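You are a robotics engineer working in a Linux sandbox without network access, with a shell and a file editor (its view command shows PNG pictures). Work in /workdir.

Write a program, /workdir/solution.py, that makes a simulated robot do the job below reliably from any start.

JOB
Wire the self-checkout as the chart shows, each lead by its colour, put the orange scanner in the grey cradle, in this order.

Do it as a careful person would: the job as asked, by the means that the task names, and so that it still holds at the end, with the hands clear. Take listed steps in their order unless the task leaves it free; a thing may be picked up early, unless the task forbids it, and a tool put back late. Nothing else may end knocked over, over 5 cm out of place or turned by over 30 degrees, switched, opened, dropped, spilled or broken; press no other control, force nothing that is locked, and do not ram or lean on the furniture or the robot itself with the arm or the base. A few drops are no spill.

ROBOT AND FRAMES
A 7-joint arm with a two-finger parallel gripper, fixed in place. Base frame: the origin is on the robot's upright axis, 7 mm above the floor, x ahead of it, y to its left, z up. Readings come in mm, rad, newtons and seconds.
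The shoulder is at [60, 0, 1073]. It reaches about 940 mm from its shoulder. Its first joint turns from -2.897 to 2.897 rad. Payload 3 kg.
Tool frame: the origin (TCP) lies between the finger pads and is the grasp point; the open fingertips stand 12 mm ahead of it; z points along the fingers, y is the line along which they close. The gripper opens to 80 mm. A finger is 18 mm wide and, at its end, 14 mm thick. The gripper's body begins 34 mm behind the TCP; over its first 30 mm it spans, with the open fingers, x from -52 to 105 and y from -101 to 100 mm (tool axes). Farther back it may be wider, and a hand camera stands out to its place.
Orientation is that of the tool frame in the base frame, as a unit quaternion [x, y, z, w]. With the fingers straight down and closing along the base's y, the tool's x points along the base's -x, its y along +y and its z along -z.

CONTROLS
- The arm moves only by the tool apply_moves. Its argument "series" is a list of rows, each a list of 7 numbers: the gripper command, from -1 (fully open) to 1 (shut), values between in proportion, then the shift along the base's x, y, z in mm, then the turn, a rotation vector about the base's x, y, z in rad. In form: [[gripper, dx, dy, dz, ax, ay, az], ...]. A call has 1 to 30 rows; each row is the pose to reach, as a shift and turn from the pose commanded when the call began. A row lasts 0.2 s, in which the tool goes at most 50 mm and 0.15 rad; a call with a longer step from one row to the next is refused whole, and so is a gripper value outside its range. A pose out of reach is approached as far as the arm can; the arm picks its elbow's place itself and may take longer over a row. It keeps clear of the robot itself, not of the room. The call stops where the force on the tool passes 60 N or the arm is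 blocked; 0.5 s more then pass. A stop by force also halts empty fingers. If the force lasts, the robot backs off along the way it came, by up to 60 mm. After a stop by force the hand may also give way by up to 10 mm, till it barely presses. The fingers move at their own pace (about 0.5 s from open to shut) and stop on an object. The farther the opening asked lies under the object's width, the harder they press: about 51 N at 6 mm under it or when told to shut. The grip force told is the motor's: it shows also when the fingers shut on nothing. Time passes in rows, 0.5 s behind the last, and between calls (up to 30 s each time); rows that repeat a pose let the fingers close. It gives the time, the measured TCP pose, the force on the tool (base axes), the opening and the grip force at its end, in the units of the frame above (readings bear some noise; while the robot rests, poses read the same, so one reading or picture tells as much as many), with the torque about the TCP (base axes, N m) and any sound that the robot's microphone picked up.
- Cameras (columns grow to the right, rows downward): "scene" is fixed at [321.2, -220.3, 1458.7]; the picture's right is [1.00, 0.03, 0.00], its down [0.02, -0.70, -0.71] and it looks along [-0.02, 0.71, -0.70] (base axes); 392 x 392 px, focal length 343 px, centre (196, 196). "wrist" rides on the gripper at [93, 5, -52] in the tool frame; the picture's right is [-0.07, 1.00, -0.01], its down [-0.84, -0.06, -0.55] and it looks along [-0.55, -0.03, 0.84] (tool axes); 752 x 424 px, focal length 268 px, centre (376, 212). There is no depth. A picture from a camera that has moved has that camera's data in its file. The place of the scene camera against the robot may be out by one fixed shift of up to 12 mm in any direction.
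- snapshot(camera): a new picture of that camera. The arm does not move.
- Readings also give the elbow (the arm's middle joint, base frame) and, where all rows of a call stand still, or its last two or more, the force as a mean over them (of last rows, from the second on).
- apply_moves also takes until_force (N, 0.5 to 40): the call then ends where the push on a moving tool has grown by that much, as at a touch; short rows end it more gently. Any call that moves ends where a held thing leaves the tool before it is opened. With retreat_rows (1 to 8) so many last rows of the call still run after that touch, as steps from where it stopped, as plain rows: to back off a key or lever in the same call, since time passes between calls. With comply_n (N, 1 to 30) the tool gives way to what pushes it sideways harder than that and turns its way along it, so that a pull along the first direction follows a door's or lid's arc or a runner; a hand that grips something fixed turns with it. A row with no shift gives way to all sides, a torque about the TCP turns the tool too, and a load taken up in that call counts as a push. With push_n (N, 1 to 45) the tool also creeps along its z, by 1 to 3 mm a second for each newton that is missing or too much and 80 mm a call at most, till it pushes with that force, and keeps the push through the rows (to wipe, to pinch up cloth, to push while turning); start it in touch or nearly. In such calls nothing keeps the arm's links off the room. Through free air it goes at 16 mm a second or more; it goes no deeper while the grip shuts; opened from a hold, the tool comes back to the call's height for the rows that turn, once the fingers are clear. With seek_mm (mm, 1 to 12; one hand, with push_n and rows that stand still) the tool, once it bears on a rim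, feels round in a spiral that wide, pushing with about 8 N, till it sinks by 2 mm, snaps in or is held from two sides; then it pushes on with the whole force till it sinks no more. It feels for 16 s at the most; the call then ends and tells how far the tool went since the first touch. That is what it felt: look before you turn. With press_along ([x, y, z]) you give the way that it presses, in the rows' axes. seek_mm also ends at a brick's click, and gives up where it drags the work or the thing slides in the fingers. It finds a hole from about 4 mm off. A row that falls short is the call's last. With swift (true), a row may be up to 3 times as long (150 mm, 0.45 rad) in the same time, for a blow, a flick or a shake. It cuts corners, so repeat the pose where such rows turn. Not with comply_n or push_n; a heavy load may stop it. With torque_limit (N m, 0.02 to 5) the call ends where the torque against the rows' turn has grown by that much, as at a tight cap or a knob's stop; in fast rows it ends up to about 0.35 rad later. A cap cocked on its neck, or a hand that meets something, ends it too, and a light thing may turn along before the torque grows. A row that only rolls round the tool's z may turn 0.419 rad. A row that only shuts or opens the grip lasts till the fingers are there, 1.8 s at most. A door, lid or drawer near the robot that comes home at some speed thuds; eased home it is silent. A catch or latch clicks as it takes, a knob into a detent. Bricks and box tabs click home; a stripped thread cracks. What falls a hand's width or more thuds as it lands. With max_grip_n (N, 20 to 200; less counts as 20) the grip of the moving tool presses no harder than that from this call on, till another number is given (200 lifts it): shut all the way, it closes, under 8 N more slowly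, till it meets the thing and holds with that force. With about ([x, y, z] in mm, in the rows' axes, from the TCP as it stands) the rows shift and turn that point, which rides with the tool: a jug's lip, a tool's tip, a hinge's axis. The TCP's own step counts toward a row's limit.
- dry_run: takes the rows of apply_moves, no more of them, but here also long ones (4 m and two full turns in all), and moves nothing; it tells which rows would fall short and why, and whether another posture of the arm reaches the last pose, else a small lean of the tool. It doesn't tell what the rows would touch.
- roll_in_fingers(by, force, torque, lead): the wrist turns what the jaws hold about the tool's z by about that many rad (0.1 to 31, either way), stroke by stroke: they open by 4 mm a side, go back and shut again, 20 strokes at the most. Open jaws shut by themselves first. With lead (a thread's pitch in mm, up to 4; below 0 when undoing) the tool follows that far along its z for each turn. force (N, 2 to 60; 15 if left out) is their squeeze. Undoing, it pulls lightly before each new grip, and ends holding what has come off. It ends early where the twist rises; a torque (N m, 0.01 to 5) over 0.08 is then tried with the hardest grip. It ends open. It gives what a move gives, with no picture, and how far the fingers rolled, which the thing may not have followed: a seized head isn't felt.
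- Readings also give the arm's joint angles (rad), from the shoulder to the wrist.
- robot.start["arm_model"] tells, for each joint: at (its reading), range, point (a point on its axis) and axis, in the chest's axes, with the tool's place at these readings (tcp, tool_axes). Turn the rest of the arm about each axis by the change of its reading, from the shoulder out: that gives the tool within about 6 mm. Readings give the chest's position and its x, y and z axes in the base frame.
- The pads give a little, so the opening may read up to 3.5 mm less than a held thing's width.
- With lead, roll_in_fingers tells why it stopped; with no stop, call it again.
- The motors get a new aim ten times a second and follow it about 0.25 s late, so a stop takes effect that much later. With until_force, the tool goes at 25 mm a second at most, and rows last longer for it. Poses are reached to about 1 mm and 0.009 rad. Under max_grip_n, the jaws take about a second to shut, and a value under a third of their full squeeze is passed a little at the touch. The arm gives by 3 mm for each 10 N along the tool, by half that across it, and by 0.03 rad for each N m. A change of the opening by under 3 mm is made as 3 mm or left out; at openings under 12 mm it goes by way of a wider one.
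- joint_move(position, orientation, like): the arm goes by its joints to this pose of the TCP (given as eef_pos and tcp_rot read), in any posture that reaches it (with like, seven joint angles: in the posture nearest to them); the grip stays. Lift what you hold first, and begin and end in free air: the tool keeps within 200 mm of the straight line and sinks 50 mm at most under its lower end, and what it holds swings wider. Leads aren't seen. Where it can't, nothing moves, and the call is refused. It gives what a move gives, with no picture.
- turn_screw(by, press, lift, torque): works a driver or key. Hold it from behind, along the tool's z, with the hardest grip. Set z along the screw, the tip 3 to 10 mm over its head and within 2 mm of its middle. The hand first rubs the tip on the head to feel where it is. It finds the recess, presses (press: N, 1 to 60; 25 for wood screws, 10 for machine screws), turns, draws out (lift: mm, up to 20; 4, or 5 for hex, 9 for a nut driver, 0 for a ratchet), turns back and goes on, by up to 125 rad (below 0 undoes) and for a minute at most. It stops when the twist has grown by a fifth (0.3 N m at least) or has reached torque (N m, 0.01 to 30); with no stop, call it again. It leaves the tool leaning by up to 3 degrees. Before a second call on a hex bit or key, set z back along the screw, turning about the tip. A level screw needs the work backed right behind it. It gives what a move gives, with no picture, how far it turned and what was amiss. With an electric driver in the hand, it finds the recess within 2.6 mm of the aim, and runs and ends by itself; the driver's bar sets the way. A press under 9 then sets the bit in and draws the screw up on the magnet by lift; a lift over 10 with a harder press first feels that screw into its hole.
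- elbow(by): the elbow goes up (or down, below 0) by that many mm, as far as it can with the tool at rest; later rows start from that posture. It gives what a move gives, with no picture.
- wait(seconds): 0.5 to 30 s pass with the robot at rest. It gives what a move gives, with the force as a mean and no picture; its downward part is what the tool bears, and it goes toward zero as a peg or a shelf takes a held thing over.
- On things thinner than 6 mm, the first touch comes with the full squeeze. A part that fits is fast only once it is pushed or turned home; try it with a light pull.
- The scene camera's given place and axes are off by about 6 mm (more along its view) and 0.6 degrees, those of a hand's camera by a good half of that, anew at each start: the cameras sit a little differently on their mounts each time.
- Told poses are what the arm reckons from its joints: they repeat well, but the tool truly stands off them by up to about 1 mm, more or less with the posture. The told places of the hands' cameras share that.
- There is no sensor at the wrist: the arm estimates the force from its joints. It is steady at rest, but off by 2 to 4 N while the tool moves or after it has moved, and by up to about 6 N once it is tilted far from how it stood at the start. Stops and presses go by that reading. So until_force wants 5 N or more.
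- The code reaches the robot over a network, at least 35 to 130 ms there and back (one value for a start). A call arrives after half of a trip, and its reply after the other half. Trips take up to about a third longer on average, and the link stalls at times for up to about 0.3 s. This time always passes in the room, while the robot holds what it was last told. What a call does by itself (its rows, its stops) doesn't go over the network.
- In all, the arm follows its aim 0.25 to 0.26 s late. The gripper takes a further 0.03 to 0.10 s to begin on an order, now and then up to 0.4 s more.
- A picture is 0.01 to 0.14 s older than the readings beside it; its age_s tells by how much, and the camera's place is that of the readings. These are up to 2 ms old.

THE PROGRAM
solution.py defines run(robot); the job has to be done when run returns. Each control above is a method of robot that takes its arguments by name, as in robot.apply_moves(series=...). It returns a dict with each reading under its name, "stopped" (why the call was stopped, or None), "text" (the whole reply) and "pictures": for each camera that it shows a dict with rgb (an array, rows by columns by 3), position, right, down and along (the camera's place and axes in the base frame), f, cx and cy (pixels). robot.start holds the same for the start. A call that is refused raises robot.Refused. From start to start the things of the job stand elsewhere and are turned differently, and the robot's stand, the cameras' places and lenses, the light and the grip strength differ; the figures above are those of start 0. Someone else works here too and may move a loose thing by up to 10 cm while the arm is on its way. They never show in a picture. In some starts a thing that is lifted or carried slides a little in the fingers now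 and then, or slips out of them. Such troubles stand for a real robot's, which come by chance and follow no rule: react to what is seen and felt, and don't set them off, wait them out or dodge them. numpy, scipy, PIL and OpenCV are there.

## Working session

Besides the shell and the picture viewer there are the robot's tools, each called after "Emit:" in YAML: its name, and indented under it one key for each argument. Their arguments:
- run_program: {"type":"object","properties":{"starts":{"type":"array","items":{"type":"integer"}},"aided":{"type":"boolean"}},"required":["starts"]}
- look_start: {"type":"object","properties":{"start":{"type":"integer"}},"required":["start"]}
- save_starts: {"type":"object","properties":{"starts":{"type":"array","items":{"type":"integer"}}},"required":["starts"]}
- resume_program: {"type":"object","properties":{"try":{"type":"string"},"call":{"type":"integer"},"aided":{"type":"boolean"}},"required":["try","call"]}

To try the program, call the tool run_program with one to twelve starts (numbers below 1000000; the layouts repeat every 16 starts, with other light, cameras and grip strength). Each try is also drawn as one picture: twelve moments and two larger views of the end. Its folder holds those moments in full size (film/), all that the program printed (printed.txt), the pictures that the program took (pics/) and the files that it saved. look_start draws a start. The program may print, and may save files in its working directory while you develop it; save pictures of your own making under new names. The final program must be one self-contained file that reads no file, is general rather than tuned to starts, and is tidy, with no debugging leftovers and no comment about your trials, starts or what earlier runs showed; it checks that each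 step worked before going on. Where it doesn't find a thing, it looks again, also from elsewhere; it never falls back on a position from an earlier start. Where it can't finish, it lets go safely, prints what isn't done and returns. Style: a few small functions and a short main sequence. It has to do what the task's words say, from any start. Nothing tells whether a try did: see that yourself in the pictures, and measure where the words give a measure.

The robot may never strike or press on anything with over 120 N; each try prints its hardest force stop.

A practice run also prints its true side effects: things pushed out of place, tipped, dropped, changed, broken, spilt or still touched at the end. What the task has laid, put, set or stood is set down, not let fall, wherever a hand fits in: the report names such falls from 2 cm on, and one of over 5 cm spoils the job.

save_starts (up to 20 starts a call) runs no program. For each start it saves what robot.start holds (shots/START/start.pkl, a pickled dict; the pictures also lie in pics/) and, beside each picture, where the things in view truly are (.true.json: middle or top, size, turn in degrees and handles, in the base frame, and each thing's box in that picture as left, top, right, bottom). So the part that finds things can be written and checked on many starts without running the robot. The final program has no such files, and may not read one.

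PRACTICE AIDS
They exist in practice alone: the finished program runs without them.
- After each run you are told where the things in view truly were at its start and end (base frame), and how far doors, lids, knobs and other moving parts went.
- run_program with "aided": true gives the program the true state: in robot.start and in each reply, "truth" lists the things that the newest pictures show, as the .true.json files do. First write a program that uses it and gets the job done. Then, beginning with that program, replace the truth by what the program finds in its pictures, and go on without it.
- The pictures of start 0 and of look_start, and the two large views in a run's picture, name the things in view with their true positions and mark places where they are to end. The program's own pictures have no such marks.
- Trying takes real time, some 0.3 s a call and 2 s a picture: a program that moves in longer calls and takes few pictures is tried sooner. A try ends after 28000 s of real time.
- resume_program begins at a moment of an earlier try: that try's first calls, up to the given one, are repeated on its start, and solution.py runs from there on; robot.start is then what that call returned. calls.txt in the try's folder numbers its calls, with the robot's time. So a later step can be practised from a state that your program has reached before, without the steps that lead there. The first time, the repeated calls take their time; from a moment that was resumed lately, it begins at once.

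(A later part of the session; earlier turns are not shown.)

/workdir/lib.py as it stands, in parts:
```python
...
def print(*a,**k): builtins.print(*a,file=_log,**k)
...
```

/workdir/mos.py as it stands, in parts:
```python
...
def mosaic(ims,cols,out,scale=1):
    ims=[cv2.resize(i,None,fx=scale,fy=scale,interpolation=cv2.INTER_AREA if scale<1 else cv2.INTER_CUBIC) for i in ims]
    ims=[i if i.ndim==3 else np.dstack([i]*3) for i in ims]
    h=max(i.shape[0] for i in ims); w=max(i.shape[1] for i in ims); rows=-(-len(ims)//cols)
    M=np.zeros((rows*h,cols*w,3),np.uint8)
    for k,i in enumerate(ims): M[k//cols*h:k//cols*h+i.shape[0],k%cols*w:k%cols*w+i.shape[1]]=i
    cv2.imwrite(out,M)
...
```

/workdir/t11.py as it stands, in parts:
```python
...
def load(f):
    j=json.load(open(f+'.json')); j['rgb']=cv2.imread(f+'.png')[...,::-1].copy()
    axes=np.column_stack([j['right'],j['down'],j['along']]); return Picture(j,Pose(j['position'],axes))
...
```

Emit:
run_program:
  starts: [2012,2013,2014,2015,2016,2017,2018,2019,2020,2021,2022,2023]

```text
start 2012: the program ran to its end; ended at 891 s after 448 calls; force stops 0; side effects: none; picture: runs/103_start2012/film.png
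truly, at the start (base frame, mm): red lead middle [554.0, 191.0, 740.0]; red plug middle [433.0, 230.0, 743.0], turned 50.0 degrees; red plug middle [420.0, 299.0, 743.0], turned 55.0 degrees; yellow lead middle [245.0, 682.0, 740.0]; yellow plug middle [275.0, 526.0, 743.0], turned -141.0 degrees; yellow plug middle [366.0, 586.0, 743.0], turned -172.0 degrees; green lead middle [97.0, 558.0, 740.0]; green plug middle [194.0, 426.0, 743.0], turned -142.0 degrees; green plug middle [231.0, 510.0, 743.0], turned -150.0 degrees; blue lead middle [629.0, 272.0, 740.0]; blue plug middle [519.0, 366.0, 744.0], turned 16.0 degrees; blue plug middle [571.0, 428.0, 744.0], turned 32.0 degrees; orange scanner middle [335.0, 384.0, 750.0], turned 85.0 degrees; grey cradle top [370.0, 732.0, 783.0], turned -43.0 degrees
truly, at the end (base frame, mm): red lead middle [263.0, 622.0, 754.0]; red plug middle [401.0, 591.0, 767.0], turned -43.0 degrees; red plug middle [209.0, 773.0, 768.0], turned -44.0 degrees; yellow lead middle [275.0, 526.0, 748.0]; yellow plug middle [314.0, 672.0, 767.0], turned -42.0 degrees; yellow plug middle [431.0, 563.0, 767.0], turned -44.0 degrees; green lead middle [511.0, 390.0, 750.0]; green plug middle [489.0, 508.0, 767.0], turned -43.0 degrees; green plug middle [605.0, 398.0, 767.0], turned -43.0 degrees; blue lead middle [524.0, 289.0, 748.0]; blue plug middle [519.0, 482.0, 767.0], turned -43.0 degrees; blue plug middle [711.0, 300.0, 767.0], turned -44.0 degrees; orange scanner middle [371.0, 732.0, 796.0], turned 137.0 degrees; grey cradle top [370.0, 732.0, 783.0], turned -43.0 degrees
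Plugged in: yellow at reader, yellow at port 2, red at printer, red at port 1, blue at router, blue at port 5, green at card terminal, green at port 4

start 2013: the program ran to its end; ended at 791 s after 389 calls; force stops 0; side effects: none; picture: runs/103_start2013/film.png
truly, at the start (base frame, mm): red lead middle [494.0, 312.0, 741.0]; red plug middle [345.0, 346.0, 744.0], turned 67.0 degrees; red plug middle [367.0, 396.0, 744.0], turned 67.0 degrees; yellow lead middle [158.0, 689.0, 740.0]; yellow plug middle [284.0, 596.0, 744.0], turned -134.0 degrees; yellow plug middle [290.0, 634.0, 744.0], turned -130.0 degrees; green lead middle [150.0, 583.0, 740.0]; green plug middle [260.0, 451.0, 744.0], turned -105.0 degrees; green plug middle [242.0, 539.0, 744.0], turned -142.0 degrees; blue lead middle [568.0, 316.0, 743.0]; blue plug middle [482.0, 390.0, 745.0], turned 14.0 degrees; blue plug middle [495.0, 471.0, 745.0], turned 3.0 degrees; orange scanner middle [426.0, 494.0, 751.0], turned 112.0 degrees; grey cradle top [428.0, 752.0, 784.0], turned -49.0 degrees
truly, at the end (base frame, mm): red lead middle [312.0, 658.0, 747.0]; red plug middle [444.0, 608.0, 767.0], turned -49.0 degrees; red plug middle [271.0, 808.0, 768.0], turned -49.0 degrees; yellow lead middle [316.0, 552.0, 749.0]; yellow plug middle [366.0, 699.0, 768.0], turned -49.0 degrees; yellow plug middle [470.0, 578.0, 768.0], turned -51.0 degrees; green lead middle [525.0, 445.0, 752.0]; green plug middle [523.0, 517.0, 768.0], turned -49.0 degrees; green plug middle [628.0, 396.0, 768.0], turned -48.0 degrees; blue lead middle [538.0, 294.0, 751.0]; blue plug middle [725.0, 288.0, 768.0], turned 131.0 degrees; blue plug middle [551.0, 488.0, 768.0], turned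 131.0 degrees; orange scanner middle [428.0, 753.0, 797.0], turned 130.0 degrees; grey cradle top [428.0, 752.0, 784.0], turned -49.0 degrees; wiring chart middle [644.0, 778.0, 867.0], turned -52.0 degrees
Trying again: the fingers did not shut on the cable alone
Plugged in: yellow at reader, yellow at port 2, red at printer, red at port 1, blue at port 5, blue at router, green at card terminal, green at port 4

start 2014: the program ran to its end; ended at 904 s after 477 calls; force stops 0; side effects: none; picture: runs/103_start2014/film.png
truly, at the start (base frame, mm): red lead middle [525.0, -43.0, 749.0]; red plug middle [453.0, 53.0, 752.0], turned -19.0 degrees; red plug middle [484.0, 122.0, 752.0], turned 16.0 degrees; yellow lead middle [262.0, 536.0, 749.0]; yellow plug middle [327.0, 454.0, 752.0], turned -108.0 degrees; yellow plug middle [407.0, 427.0, 752.0], turned -138.0 degrees; green lead middle [177.0, 392.0, 749.0]; green plug middle [250.0, 224.0, 752.0], turned -143.0 degrees; green plug middle [220.0, 327.0, 752.0], turned 153.0 degrees; blue lead middle [709.0, 85.0, 749.0]; blue plug middle [607.0, 170.0, 753.0], turned 25.0 degrees; blue plug middle [606.0, 214.0, 753.0], turned 35.0 degrees; orange scanner middle [408.0, 263.0, 759.0], turned -17.0 degrees; grey cradle top [407.0, 548.0, 792.0], turned -46.0 degrees
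truly, at the end (base frame, mm): red lead middle [280.0, 418.0, 759.0]; red plug middle [433.0, 405.0, 777.0], turned -46.0 degrees; red plug middle [247.0, 595.0, 776.0], turned -46.0 degrees; yellow lead middle [309.0, 343.0, 758.0]; yellow plug middle [349.0, 491.0, 776.0], turned -45.0 degrees; yellow plug middle [460.0, 376.0, 776.0], turned -47.0 degrees; green lead middle [533.0, 222.0, 759.0]; green plug middle [516.0, 319.0, 777.0], turned -46.0 degrees; green plug middle [629.0, 204.0, 777.0], turned -45.0 degrees; blue lead middle [540.0, 103.0, 757.0]; blue plug middle [546.0, 292.0, 776.0], turned -45.0 degrees; blue plug middle [731.0, 102.0, 777.0], turned -46.0 degrees; orange scanner middle [408.0, 548.0, 805.0], turned 135.0 degrees; grey cradle top [407.0, 548.0, 792.0], turned -46.0 degrees
Plugged in: yellow at port 2, yellow at reader, red at printer, red at port 1, blue at port 5, blue at router, green at card terminal, green at port 4

start 2015: the program ran to its end; ended at 971 s after 465 calls; force stops 0; side effects: none; picture: runs/103_start2015/film.png
truly, at the start (base frame, mm): red lead middle [441.0, 289.0, 752.0]; red plug middle [285.0, 354.0, 756.0], turned 54.0 degrees; red plug middle [348.0, 382.0, 756.0], turned 75.0 degrees; yellow lead middle [205.0, 643.0, 752.0]; yellow plug middle [244.0, 465.0, 756.0], turned -168.0 degrees; yellow plug middle [308.0, 579.0, 756.0], turned -173.0 degrees; green lead middle [66.0, 601.0, 752.0]; green plug middle [89.0, 492.0, 756.0], turned -84.0 degrees; green plug middle [182.0, 480.0, 756.0], turned -153.0 degrees; blue lead middle [615.0, 290.0, 752.0]; blue plug middle [464.0, 384.0, 757.0], turned 61.0 degrees; blue plug middle [559.0, 393.0, 757.0], turned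 76.0 degrees; orange scanner middle [408.0, 536.0, 763.0], turned 45.0 degrees; grey cradle top [326.0, 726.0, 796.0], turned -41.0 degrees
truly, at the end (base frame, mm): red lead middle [208.0, 600.0, 775.0]; red plug middle [363.0, 585.0, 780.0], turned 139.0 degrees; red plug middle [163.0, 759.0, 780.0], turned -41.0 degrees; yellow lead middle [238.0, 502.0, 760.0]; yellow plug middle [392.0, 560.0, 779.0], turned -44.0 degrees; yellow plug middle [273.0, 664.0, 779.0], turned -39.0 degrees; green lead middle [424.0, 423.0, 765.0]; green plug middle [454.0, 507.0, 781.0], turned -41.0 degrees; green plug middle [576.0, 403.0, 780.0], turned -41.0 degrees; blue lead middle [491.0, 299.0, 760.0]; blue plug middle [486.0, 483.0, 780.0], turned -41.0 degrees; blue plug middle [686.0, 309.0, 779.0], turned -41.0 degrees; orange scanner middle [328.0, 726.0, 809.0], turned 139.0 degrees; grey cradle top [326.0, 726.0, 796.0], turned -41.0 degrees
Trying again: the fingers did not shut squarely on the blue thing
Trying again: the fingers did not shut squarely on the green thing
Plugged in: yellow at reader, yellow at port 2, red at printer, red at port 1, blue at router, blue at port 5, green at card terminal, green at port 4

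start 2016: the program ran to its end; ended at 829 s after 398 calls; force stops 0; side effects: none; picture: runs/103_start2016/film.png
truly, at the start (base frame, mm): red lead middle [428.0, 97.0, 733.0]; red plug middle [331.0, 230.0, 739.0], turned 35.0 degrees; red plug middle [414.0, 240.0, 739.0], turned 15.0 degrees; yellow lead middle [85.0, 654.0, 736.0]; yellow plug middle [195.0, 591.0, 739.0], turned -146.0 degrees; yellow plug middle [243.0, 604.0, 739.0], turned -112.0 degrees; green lead middle [200.0, 607.0, 737.0]; green plug middle [288.0, 484.0, 739.0], turned -132.0 degrees; green plug middle [325.0, 525.0, 739.0], turned -132.0 degrees; blue lead middle [591.0, 294.0, 736.0]; blue plug middle [450.0, 342.0, 740.0], turned 77.0 degrees; blue plug middle [470.0, 389.0, 740.0], turned 82.0 degrees; orange scanner middle [365.0, 386.0, 746.0], turned -47.0 degrees; grey cradle top [360.0, 698.0, 779.0], turned -47.0 degrees
truly, at the end (base frame, mm): red lead middle [192.0, 561.0, 744.0]; red plug middle [202.0, 748.0, 763.0], turned -46.0 degrees; red plug middle [383.0, 554.0, 764.0], turned -47.0 degrees; yellow lead middle [257.0, 492.0, 744.0]; yellow plug middle [301.0, 641.0, 763.0], turned -46.0 degrees; yellow plug middle [410.0, 525.0, 763.0], turned -47.0 degrees; green lead middle [470.0, 382.0, 745.0]; green plug middle [465.0, 467.0, 764.0], turned -47.0 degrees; green plug middle [575.0, 350.0, 763.0], turned -46.0 degrees; blue lead middle [587.0, 271.0, 762.0]; blue plug middle [494.0, 438.0, 763.0], turned -44.0 degrees; blue plug middle [675.0, 246.0, 763.0], turned -47.0 degrees; orange scanner middle [359.0, 698.0, 792.0], turned 134.0 degrees; grey cradle top [360.0, 698.0, 779.0], turned -47.0 degrees
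Trying again: the fingers did not shut on the cable alone
Plugged in: yellow at reader, yellow at port 2, red at printer, red at port 1, blue at port 5, blue at router, green at card terminal, green at port 4

start 2017: the program ran to its end; ended at 753 s after 379 calls; force stops 0; side effects: none; picture: runs/103_start2017/film.png
truly, at the start (base frame, mm): red lead middle [572.0, 84.0, 743.0]; red plug middle [457.0, 189.0, 745.0], turned 30.0 degrees; red plug middle [505.0, 216.0, 745.0], turned 31.0 degrees; yellow lead middle [231.0, 485.0, 744.0]; yellow plug middle [376.0, 410.0, 745.0], turned -95.0 degrees; yellow plug middle [378.0, 492.0, 745.0], turned -102.0 degrees; green lead middle [166.0, 466.0, 745.0]; green plug middle [208.0, 306.0, 745.0], turned -163.0 degrees; green plug middle [218.0, 355.0, 747.0], turned 171.0 degrees; blue lead middle [502.0, 152.0, 742.0]; blue plug middle [358.0, 210.0, 746.0], turned 58.0 degrees; blue plug middle [387.0, 256.0, 746.0], turned 58.0 degrees; orange scanner middle [542.0, 300.0, 752.0], turned 29.0 degrees; grey cradle top [415.0, 578.0, 785.0], turned -44.0 degrees
truly, at the end (base frame, mm): red lead middle [308.0, 468.0, 755.0]; red plug middle [445.0, 436.0, 769.0], turned -44.0 degrees; red plug middle [254.0, 620.0, 769.0], turned -44.0 degrees; yellow lead middle [323.0, 368.0, 752.0]; yellow plug middle [474.0, 409.0, 769.0], turned 136.0 degrees; yellow plug middle [359.0, 520.0, 769.0], turned 136.0 degrees; green lead middle [500.0, 189.0, 750.0]; green plug middle [647.0, 242.0, 769.0], turned -44.0 degrees; green plug middle [532.0, 353.0, 770.0], turned -44.0 degrees; blue lead middle [659.0, 166.0, 751.0]; blue plug middle [753.0, 144.0, 769.0], turned -44.0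 degrees; blue plug middle [562.0, 327.0, 769.0], turned -43.0 degrees; orange scanner middle [418.0, 578.0, 798.0], turned 136.0 degrees; grey cradle top [415.0, 578.0, 785.0], turned -44.0 degrees
Plugged in: yellow at reader, yellow at port 2, red at printer, red at port 1, blue at port 5, blue at router, green at card terminal, green at port 4

start 2018: the program ran to its end; ended at 817 s after 414 calls; force stops 0; side effects: none; picture: runs/103_start2018/film.png
truly, at the start (base frame, mm): red lead middle [588.0, 131.0, 743.0]; red plug middle [464.0, 158.0, 747.0], turned 71.0 degrees; red plug middle [449.0, 231.0, 747.0], turned 51.0 degrees; yellow lead middle [242.0, 553.0, 743.0]; yellow plug middle [331.0, 424.0, 747.0], turned -144.0 degrees; yellow plug middle [334.0, 449.0, 747.0], turned -125.0 degrees; green lead middle [241.0, 372.0, 744.0]; green plug middle [349.0, 249.0, 747.0], turned -159.0 degrees; green plug middle [311.0, 270.0, 747.0], turned -135.0 degrees; blue lead middle [611.0, 161.0, 745.0]; blue plug middle [512.0, 210.0, 748.0], turned 8.0 degrees; blue plug middle [508.0, 306.0, 748.0], turned 45.0 degrees; orange scanner middle [427.0, 347.0, 754.0], turned -10.0 degrees; grey cradle top [393.0, 634.0, 787.0], turned -40.0 degrees
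truly, at the end (base frame, mm): red lead middle [293.0, 516.0, 757.0]; red plug middle [433.0, 495.0, 771.0], turned -40.0 degrees; red plug middle [228.0, 664.0, 770.0], turned -40.0 degrees; yellow lead middle [308.0, 428.0, 751.0]; yellow plug middle [341.0, 571.0, 770.0], turned -40.0 degrees; yellow plug middle [464.0, 469.0, 771.0], turned -40.0 degrees; green lead middle [505.0, 248.0, 751.0]; green plug middle [647.0, 315.0, 771.0], turned -41.0 degrees; green plug middle [525.0, 417.0, 771.0], turned -39.0 degrees; blue lead middle [658.0, 255.0, 753.0]; blue plug middle [557.0, 394.0, 771.0], turned -39.0 degrees; blue plug middle [762.0, 225.0, 771.0], turned -39.0 degrees; orange scanner middle [395.0, 633.0, 800.0], turned 140.0 degrees; grey cradle top [393.0, 634.0, 787.0], turned -40.0 degrees
Trying again: the carrying was stopped in row 1: the held thing left the tool; the commanded pose is now the measured one
Plugged in: yellow at reader, yellow at port 2, red at printer, red at port 1, blue at port 5, blue at router, green at card terminal, green at port 4

start 2019: the program ran to its end; ended at 794 s after 420 calls; force stops 0; side effects: none; picture: runs/103_start2019/film.png
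truly, at the start (base frame, mm): red lead middle [570.0, 144.0, 746.0]; red plug middle [452.0, 212.0, 748.0], turned 58.0 degrees; red plug middle [471.0, 278.0, 748.0], turned 32.0 degrees; yellow lead middle [396.0, 634.0, 744.0]; yellow plug middle [372.0, 491.0, 748.0], turned 150.0 degrees; yellow plug middle [464.0, 496.0, 748.0], turned -173.0 degrees; green lead middle [226.0, 479.0, 744.0]; green plug middle [322.0, 368.0, 748.0], turned -114.0 degrees; green plug middle [357.0, 404.0, 748.0], turned -118.0 degrees; blue lead middle [666.0, 155.0, 746.0]; blue plug middle [582.0, 270.0, 749.0], turned -25.0 degrees; blue plug middle [640.0, 304.0, 749.0], turned 49.0 degrees; orange scanner middle [511.0, 361.0, 755.0], turned 128.0 degrees; grey cradle top [534.0, 649.0, 788.0], turned -51.0 degrees
truly, at the end (base frame, mm): red lead middle [354.0, 529.0, 755.0]; red plug middle [380.0, 712.0, 772.0], turned -51.0 degrees; red plug middle [545.0, 504.0, 772.0], turned -51.0 degrees; yellow lead middle [411.0, 458.0, 754.0]; yellow plug middle [470.0, 597.0, 772.0], turned -49.0 degrees; yellow plug middle [569.0, 473.0, 772.0], turned -53.0 degrees; green lead middle [555.0, 261.0, 753.0]; green plug middle [719.0, 285.0, 772.0], turned -51.0 degrees; green plug middle [619.0, 410.0, 772.0], turned -51.0 degrees; blue lead middle [716.0, 200.0, 763.0]; blue plug middle [646.0, 381.0, 772.0], turned -51.0 degrees; blue plug middle [812.0, 174.0, 772.0], turned -51.0 degrees; orange scanner middle [535.0, 648.0, 801.0], turned 127.0 degrees; grey cradle top [534.0, 649.0, 788.0], turned -51.0 degrees
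Trying again: the green thing has slipped out or sits badly in the fingers
Plugged in: yellow at reader, yellow at port 2, red at printer, red at port 1, blue at port 5, blue at router, green at card terminal, green at port 4

start 2020: the program ran to its end; ended at 1032 s after 527 calls; force stops 0; side effects: none; picture: runs/103_start2020/film.png
truly, at the start (base frame, mm): red lead middle [537.0, 65.0, 742.0]; red plug middle [410.0, 157.0, 746.0], turned 59.0 degrees; red plug middle [485.0, 210.0, 746.0], turned 31.0 degrees; yellow lead middle [236.0, 594.0, 742.0]; yellow plug middle [330.0, 465.0, 746.0], turned -128.0 degrees; yellow plug middle [342.0, 503.0, 746.0], turned -158.0 degrees; green lead middle [90.0, 557.0, 742.0]; green plug middle [166.0, 416.0, 746.0], turned -146.0 degrees; green plug middle [223.0, 491.0, 746.0], turned -108.0 degrees; blue lead middle [724.0, 203.0, 763.0]; blue plug middle [559.0, 221.0, 747.0], turned 75.0 degrees; blue plug middle [625.0, 232.0, 747.0], turned 133.0 degrees; orange scanner middle [358.0, 396.0, 753.0], turned 111.0 degrees; grey cradle top [419.0, 657.0, 786.0], turned -50.0 degrees
truly, at the end (base frame, mm): red lead middle [291.0, 566.0, 751.0]; red plug middle [433.0, 513.0, 770.0], turned -50.0 degrees; red plug middle [263.0, 716.0, 769.0], turned -50.0 degrees; yellow lead middle [308.0, 462.0, 754.0]; yellow plug middle [357.0, 605.0, 770.0], turned 131.0 degrees; yellow plug middle [459.0, 482.0, 770.0], turned 129.0 degrees; green lead middle [431.0, 321.0, 751.0]; green plug middle [613.0, 298.0, 770.0], turned -51.0 degrees; green plug middle [510.0, 421.0, 769.0], turned -50.0 degrees; blue lead middle [524.0, 287.0, 764.0]; blue plug middle [537.0, 391.0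, 769.0], turned 130.0 degrees; blue plug middle [707.0, 188.0, 770.0], turned -52.0 degrees; orange scanner middle [420.0, 657.0, 799.0], turned 129.0 degrees; grey cradle top [419.0, 657.0, 786.0], turned -50.0 degrees; wiring chart middle [731.0, 585.0, 881.0], turned -53.0 degrees
Trying again: the carrying was stopped in row 27: the force on the tool changed by as much as was asked; the commanded pose now lies on the row's line, as far along as the tool got
Trying again: the fingers did not shut squarely on the orange thing
Plugged in: yellow at reader, yellow at port 2, red at printer, red at port 1, blue at router, blue at port 5, green at card terminal, green at port 4

start 2021: the program ran to its end; ended at 846 s after 407 calls; force stops 0; side effects: none; picture: runs/103_start2021/film.png
truly, at the start (base frame, mm): red lead middle [568.0, 180.0, 742.0]; red plug middle [468.0, 289.0, 745.0], turned 20.0 degrees; red plug middle [495.0, 313.0, 745.0], turned 42.0 degrees; yellow lead middle [253.0, 650.0, 742.0]; yellow plug middle [348.0, 516.0, 745.0], turned -131.0 degrees; yellow plug middle [384.0, 586.0, 745.0], turned -125.0 degrees; green lead middle [226.0, 577.0, 742.0]; green plug middle [255.0, 430.0, 745.0], turned 175.0 degrees; green plug middle [319.0, 462.0, 745.0], turned -159.0 degrees; blue lead middle [612.0, 315.0, 742.0]; blue plug middle [486.0, 431.0, 746.0], turned 44.0 degrees; blue plug middle [542.0, 426.0, 746.0], turned 47.0 degrees; orange scanner middle [402.0, 344.0, 752.0], turned 148.0 degrees; grey cradle top [470.0, 699.0, 785.0], turned -45.0 degrees
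truly, at the end (base frame, mm): red lead middle [306.0, 559.0, 750.0]; red plug middle [310.0, 745.0, 769.0], turned -45.0 degrees; red plug middle [496.0, 556.0, 770.0], turned -46.0 degrees; yellow lead middle [370.0, 495.0, 751.0]; yellow plug middle [412.0, 642.0, 769.0], turned -45.0 degrees; yellow plug middle [524.0, 528.0, 769.0], turned -46.0 degrees; green lead middle [592.0, 377.0, 750.0]; green plug middle [580.0, 471.0, 769.0], turned -46.0 degrees; green plug middle [693.0, 356.0, 769.0], turned -45.0 degrees; blue lead middle [704.0, 280.0, 751.0]; blue plug middle [796.0, 255.0, 769.0], turned -46.0 degrees; blue plug middle [610.0, 443.0, 769.0], turned -45.0 degrees; orange scanner middle [471.0, 698.0, 798.0], turned -45.0 degrees; grey cradle top [470.0, 699.0, 785.0], turned -45.0 degrees
Trying again: the fingers did not shut squarely on the orange thing
Plugged in: yellow at reader, yellow at port 2, red at printer, red at port 1, blue at port 5, blue at router, green at card terminal, green at port 4

start 2022: the program ran to its end; ended at 926 s after 493 calls; force stops 0; side effects: none; picture: runs/103_start2022/film.png
truly, at the start (base frame, mm): red lead middle [456.0, -209.0, 750.0]; red plug middle [443.0, -57.0, 752.0], turned -5.0 degrees; red plug middle [498.0, -62.0, 752.0], turned -6.0 degrees; yellow lead middle [466.0, 295.0, 749.0]; yellow plug middle [505.0, 134.0, 752.0], turned -132.0 degrees; yellow plug middle [553.0, 194.0, 752.0], turned -176.0 degrees; green lead middle [415.0, 136.0, 750.0]; green plug middle [402.0, -30.0, 752.0], turned 163.0 degrees; green plug middle [400.0, 13.0, 752.0], turned 171.0 degrees; blue lead middle [474.0, -290.0, 751.0]; blue plug middle [545.0, -179.0, 755.0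], turned -17.0 degrees; blue plug middle [570.0, -162.0, 753.0], turned -26.0 degrees; orange scanner middle [585.0, -31.0, 759.0], turned -162.0 degrees; grey cradle top [691.0, 207.0, 792.0], turned -91.0 degrees
truly, at the end (base frame, mm): red lead middle [539.0, 205.0, 763.0]; red plug middle [608.0, 88.0, 777.0], turned -91.0 degrees; red plug middle [611.0, 353.0, 775.0], turned -90.0 degrees; yellow lead middle [464.0, 140.0, 757.0]; yellow plug middle [608.0, 48.0, 776.0], turned -91.0 degrees; yellow plug middle [609.0, 208.0, 775.0], turned -90.0 degrees; green lead middle [562.0, -112.0, 760.0]; green plug middle [607.0, -33.0, 776.0], turned -91.0 degrees; green plug middle [605.0, -193.0, 776.0], turned -90.0 degrees; blue lead middle [473.0, -192.0, 756.0]; blue plug middle [608.0, -72.0, 776.0], turned -90.0 degrees; blue plug middle [605.0, -337.0, 776.0], turned -91.0 degrees; orange scanner middle [693.0, 205.0, 805.0], turned -91.0 degrees; grey cradle top [691.0, 207.0, 792.0], turned -91.0 degrees
Trying again: the fingers did not shut squarely on the green thing
Trying again: the fingers did not shut squarely on the green thing
Trying again: the fingers came down on something
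Plugged in: yellow at reader, yellow at port 2, red at printer, red at port 1, blue at port 5, blue at router, green at card terminal, green at port 4

start 2023: the program ran to its end; ended at 780 s after 384 calls; force stops 0; side effects: none; picture: runs/103_start2023/film.png
truly, at the start (base frame, mm): red lead middle [531.0, 265.0, 736.0]; red plug middle [379.0, 273.0, 739.0], turned 77.0 degrees; red plug middle [391.0, 326.0, 739.0], turned 77.0 degrees; yellow lead middle [321.0, 467.0, 736.0]; yellow plug middle [437.0, 404.0, 739.0], turned -104.0 degrees; yellow plug middle [477.0, 419.0, 739.0], turned -109.0 degrees; green lead middle [162.0, 600.0, 736.0]; green plug middle [279.0, 482.0, 739.0], turned -161.0 degrees; green plug middle [282.0, 581.0, 739.0], turned -139.0 degrees; blue lead middle [616.0, 247.0, 737.0]; blue plug middle [475.0, 372.0, 740.0], turned 51.0 degrees; blue plug middle [602.0, 362.0, 740.0], turned 49.0 degrees; orange scanner middle [326.0, 627.0, 746.0], turned 30.0 degrees; grey cradle top [406.0, 705.0, 779.0], turned -46.0 degrees
truly, at the end (base frame, mm): red lead middle [294.0, 599.0, 750.0]; red plug middle [430.0, 562.0, 763.0], turned -46.0 degrees; red plug middle [246.0, 754.0, 763.0], turned -46.0 degrees; yellow lead middle [306.0, 507.0, 744.0]; yellow plug middle [347.0, 649.0, 763.0], turned -46.0 degrees; yellow plug middle [457.0, 533.0, 763.0], turned -46.0 degrees; green lead middle [471.0, 313.0, 761.0]; green plug middle [623.0, 360.0, 763.0], turned -47.0 degrees; green plug middle [513.0, 475.0, 763.0], turned 134.0 degrees; blue lead middle [535.0, 257.0, 745.0]; blue plug middle [542.0, 448.0, 763.0], turned -46.0 degrees; blue plug middle [725.0, 257.0, 763.0], turned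 -46.0 degrees; orange scanner middle [407.0, 706.0, 792.0], turned 134.0 degrees; grey cradle top [406.0, 705.0, 779.0], turned -46.0 degrees
Plugged in: yellow at port 2, yellow at reader, red at printer, red at port 1, blue at router, blue at port 5, green at card terminal, green at port 4
```

```bash
cd /workdir && cat > chk103.py <<'E'
import numpy as np
D={
2012:([(401,591),(209,773),(314,672),(431,563),(489,508),(605,398),(519,482),(711,300)],(371,732,796),(370,732,783)),
2013:([(444,608),(271,808),(366,699),(470,578),(523,517),(628,396),(725,288),(551,488)],(428,753,797),(428,752,784)),
2014:([(433,405),(247,595),(349,491),(460,376),(516,319),(629,204),(546,292),(731,102)],(408,548,805),(407,548,792)),
2015:([(363,585),(163,759),(392,560),(273,664),(454,507),(576,403),(486,483),(686,309)],(328,726,809),(326,726,796)),
2016:([(202,748),(383,554),(301,641),(410,525),(465,467),(575,350),(494,438),(675,246)],(359,698,792),(360,698,779)),
2017:([(445,436),(254,620),(474,409),(359,520),(647,242),(532,353),(753,144),(562,327)],(418,578,798),(415,578,785)),
2018:([(433,495),(228,664),(341,571),(464,469),(647,315),(525,417),(557,394),(762,225)],(395,633,800),(393,634,787)),
2019:([(380,712),(545,504),(470,597),(569,473),(719,285),(619,410),(646,381),(812,174)],(535,648,801),(534,649,788)),
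2020:([(433,513),(263,716),(357,605),(459,482),(613,298),(510,421),(537,391),(707,188)],(420,657,799),(419,657,786)),
2021:([(310,745),(496,556),(412,642),(524,528),(580,471),(693,356),(796,255),(610,443)],(471,698,798),(470,699,785)),
2022:([(608,88),(611,353),(608,48),(609,208),(607,-33),(605,-193),(608,-72),(605,-337)],(693,205,805),(691,207,792)),
2023:([(430,562),(246,754),(347,649),(457,533),(623,360),(513,475),(542,448),(725,257)],(407,706,792),(406,705,779))}
for k,(p,s,c) in D.items():
    p=np.array(p,float); m=p.mean(0); u,_,vt=np.linalg.svd(p-m); a,n=vt
    if a[1]>0:a=-a
    if n@m<0:n=-n
    t=(p-m)@a; o=np.argsort(t)
    print(k,''.join('RRYYGGBB'[i] for i in o),np.round(np.diff(t[o])),np.round(((p-m)@n)[o],1),np.subtract(s,c), round((np.array(c[:2])-m)@n,1))
E
python3 chk103.py; ls runs/103_start2012 runs/103_start2012/film
```

```text
2012 RYRYGBGB [146. 119.  41.  80.  40. 120. 144.] [ 0.7 -0.9 -0.2 -0.  -0.3  1.3 -0.9  0.4] [ 1  0 13] 81.2
2013 RYRYGBGB [145. 120.  40.  81.  40. 120. 145.] [ 0.5  0.5 -0.5 -0.7 -0.8  1.3 -1.2  1. ] [ 0  1 13] 82.0
2014 RYRYGBGB [146. 120.  40.  80.  40. 121. 144.] [ 0.3  0.3  0.  -1.  -0.9  1.6 -0.8  0.6] [ 1  0 13] 81.6
2015 RYRYGBGB [145. 120.  38.  82.  40. 120. 145.] [ 0.6  0.3 -1.  -1.  -0.8  1.8 -0.2  0.2] [ 2  0 13] 81.9
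2016 RYRYGBGB [146. 120.  40.  80.  41. 120. 144.] [ 1.  -0.4 -0.4 -0.7 -0.4  0.8 -0.6  0.8] [-1  0 13] 81.6
2017 RYRYGBGB [145. 120.  40.  81.  40. 120. 144.] [ 0.3  0.5 -0.8 -0.2 -0.6  1.3 -1.4  1. ] [ 3  0 13] 81.2
2018 RYRYGBGB [146. 119.  40.  80.  39. 120. 146.] [ 0.1  0.3  0.3 -0.  -1.3  1.3 -2.3  1.5] [ 2 -1 13] 82.0
2019 RYRYGBGB [146. 119.  39.  80.  40. 121. 145.] [ 1.3 -0.5 -0.2 -0.9 -1.3  1.6 -1.5  1.5] [ 1 -1 13] 82.0
2020 RYRYGBGB [145. 119.  40.  80.  40. 120. 145.] [-0.   0.6 -0.3 -0.4 -0.5  0.9 -0.7  0.5] [ 1  0 13] 81.5
2021 RYRYGBGB [145. 120.  40.  80.  41. 120. 144.] [ 0.3  0.3 -0.5 -0.3 -0.6  1.  -1.2  0.9] [ 1 -1 13] 81.7
2022 RYRYGBGB [145. 120.  40.  81.  39. 121. 144.] [ 0.4 -0.4 -0.3  0.  -0.3  1.1 -0.9  0.4] [ 2 -2 13] 81.6
2023 RYRYGBGB [146. 120.  40.  81.  40. 120. 145.] [ 0.4  0.3 -0.2 -0.9 -0.7  1.4 -1.2  0.9] [ 1  1 13] 81.7
runs/103_start2012:
calls.txt
film
film.png
pics
printed.txt
solution.py

runs/103_start2012/film:
00_0s.png
01_28s.png
02_82s.png
03_106s.png
04_140s.png
05_198s.png
06_253s.png
07_360s.png
08_458s.png
09_576s.png
10_817s.png
11_891s.png
```

View /workdir/runs/103_start2018/film.png

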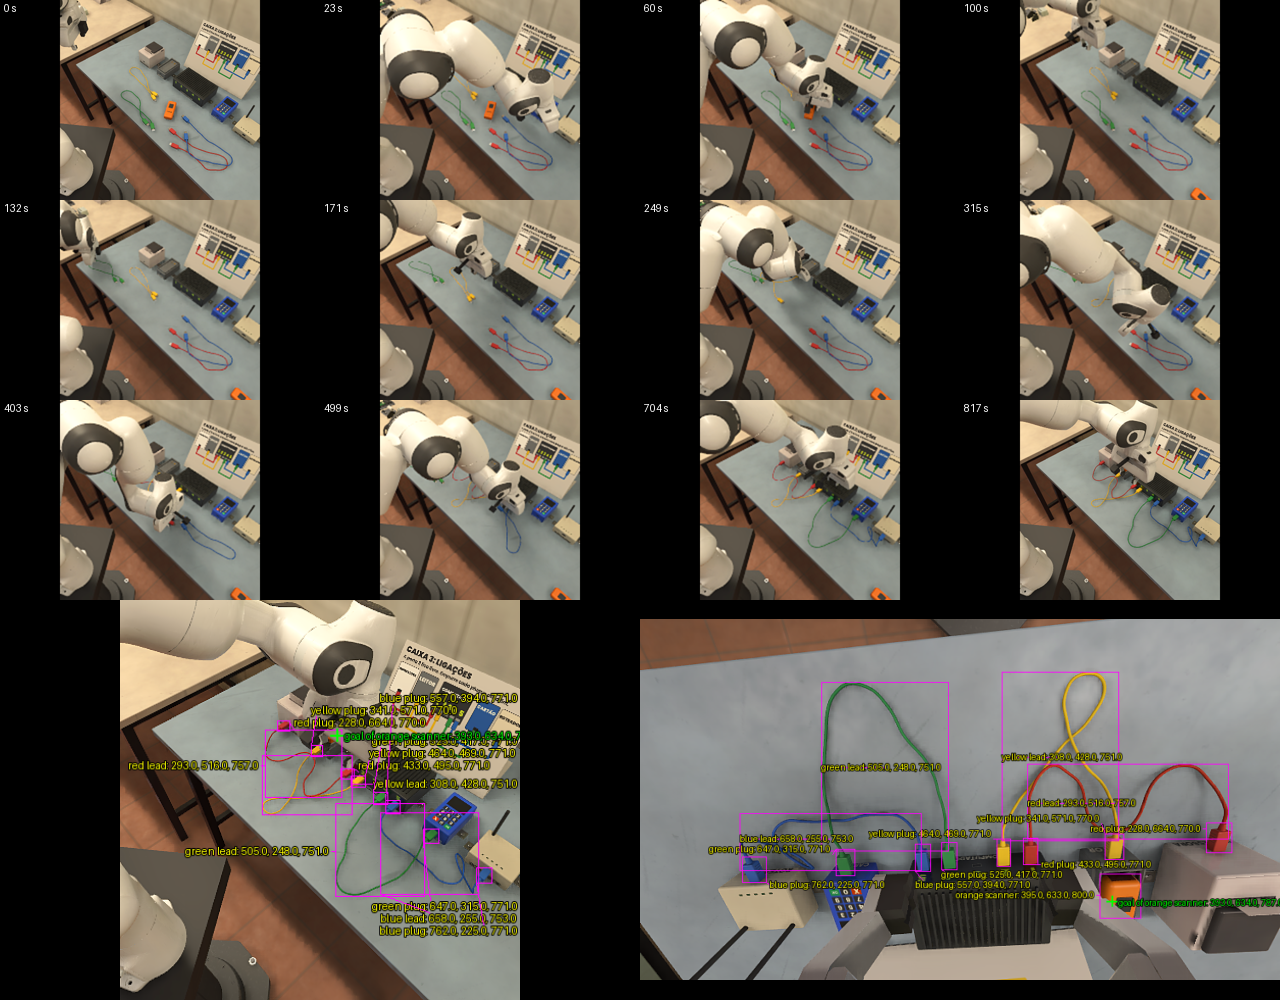

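```bash
cd /workdir && ls runs/103_start2018/pics | tail -30; tail -45 runs/103_start2018/calls.txt | cut -c1-160; python3 - <<'E'
import cv2,mos
ims=[cv2.imread(f'runs/103_start{k}/film.png')[618:982,640:1280] for k in range(2012,2024)]
mos.mosaic(ims,3,'v/a.png',1.0)
E
```

```text
411_wrist.json
411_wrist.png
413_wrist.json
413_wrist.png
415_wrist.json
415_wrist.png
418_wrist.json
418_wrist.png
427_wrist.json
427_wrist.png
430_wrist.json
430_wrist.png
433_wrist.json
433_wrist.png
435_wrist.json
435_wrist.png
437_wrist.json
437_wrist.png
439_wrist.json
439_wrist.png
441_wrist.json
441_wrist.png
444_wrist.json
444_wrist.png
453_wrist.json
453_wrist.png
460_wrist.json
460_wrist.png
462_wrist.json
462_wrist.png
370 722.4 s apply_moves
371 725.3 s joint_move
372 725.4 s snapshot
373 726.4 s apply_moves
374 728.8 s apply_moves
375 730.2 s apply_moves
376 731.1 s apply_moves
377 732.2 s apply_moves
378 732.7 s apply_moves
379 733.5 s apply_moves
380 738.5 s apply_moves
381 738.6 s snapshot
382 742.9 s joint_move
383 743.0 s snapshot
384 745.1 s joint_move
385 745.9 s apply_moves
386 746.0 s snapshot
387 748.5 s joint_move
388 748.6 s snapshot
389 751.1 s joint_move
390 751.2 s snapshot
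391 753.6 s joint_move
392 753.7 s snapshot
393 755.8 s joint_move
394 755.9 s snapshot
395 758.2 s apply_moves
396 761.2 s joint_move
397 761.3 s snapshot
398 762.4 s apply_moves
399 764.8 s apply_moves
400 766.0 s apply_moves
401 766.8 s apply_moves
402 768.0 s apply_moves
403 790.9 s apply_moves
404 798.3 s apply_moves
405 798.4 s snapshot
406 800.8 s apply_moves
407 801.9 s apply_moves
408 804.8 s apply_moves
409 805.8 s apply_moves
410 810.3 s apply_moves
411 812.5 s joint_move
412 812.6 s snapshot
413 817.1 s joint_move
414 817.2 s snapshot
```

View /workdir/v/a.png

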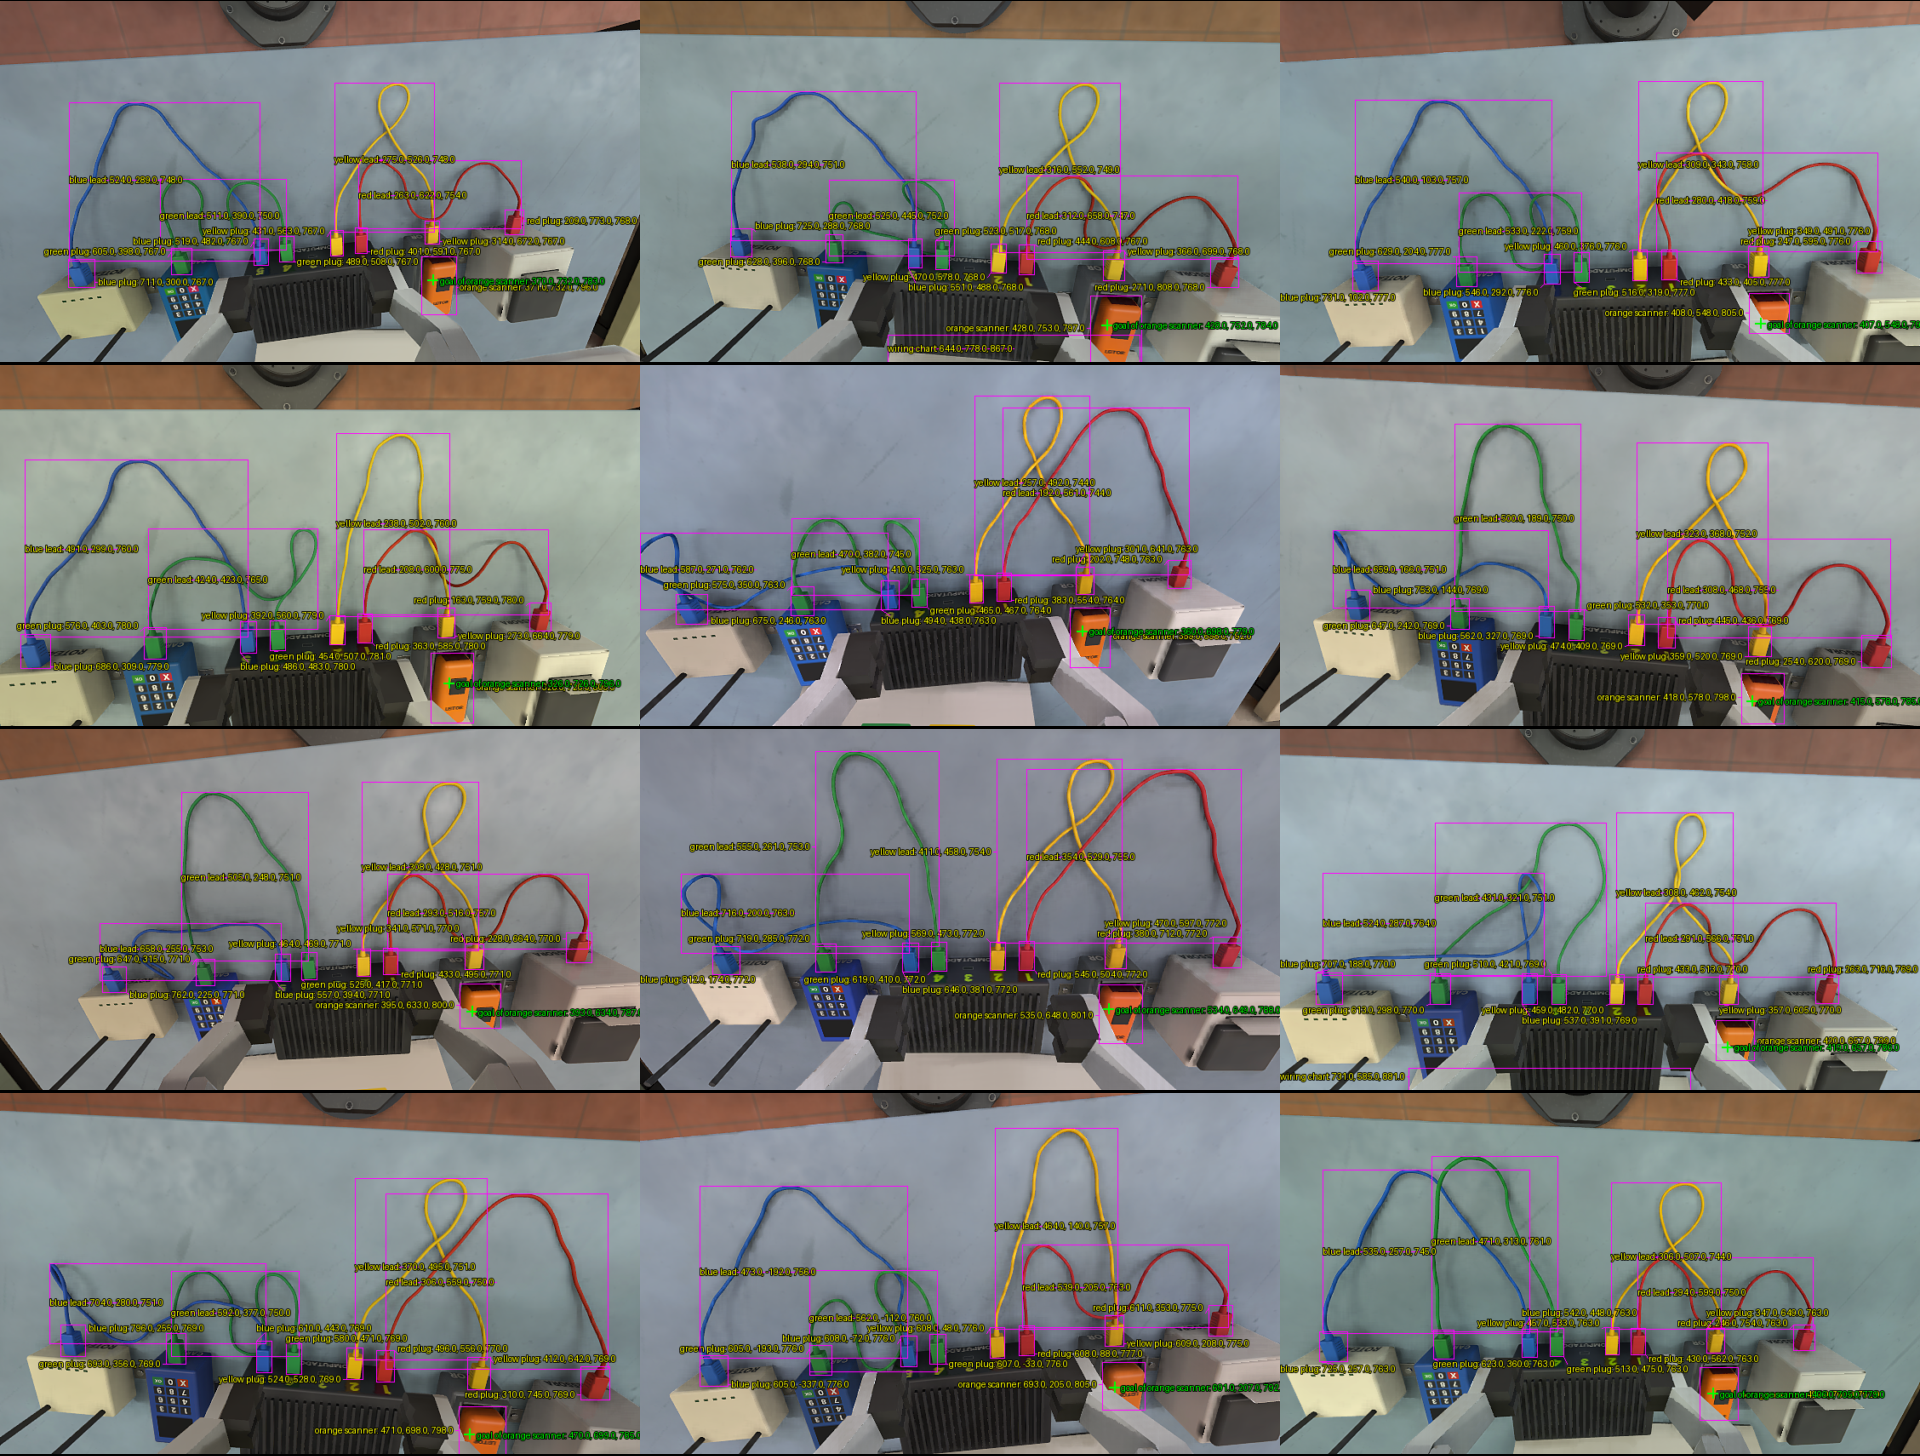

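```bash
cd /workdir && python3 - <<'E'
import cv2,mos,json,glob,numpy as np
def crops(run,P,n=6):
    out=[]
    for f in sorted(glob.glob(f'runs/{run}/pics/*_wrist.json'))[::-1]:
        c=json.load(open(f))
        v=np.array(P)-c['position']; z=v@c['along']
        if z<30: continue
        u=c['cx']+c['f']*(v@c['right'])/z; w=c['cy']+c['f']*(v@c['down'])/z
        r=int(45*c['f']/z)
        if r<u<752-r and r<w<424-r:
            im=cv2.imread(f.replace('.json','.png'))[int(w-r):int(w+r),int(u-r):int(u+r)]
            im=cv2.resize(im,(300,300),interpolation=cv2.INTER_CUBIC); cv2.putText(im,f.split('/')[-1][:3],(3,14),0,.5,(255,255,255)); out.append(im)
        if len(out)==n:break
    return out[::-1]
mos.mosaic(crops('103_start2018',(647,315,771))+crops('103_start2019',(719,285,772))+crops('103_start2015',(576,403,780)),6,'v/a.png',1.0)
ims=[cv2.imread(sorted(glob.glob(f'runs/103_start{k}/film/00_*'))[0]) for k in range(2012,2024)]
print(ims[0].shape)
mos.mosaic([i[:i.shape[0]*2//3,i.shape[1]//3:] for i in ims],4,'v/b.png',1.5)
E
```

```text
(400, 640, 3)
```

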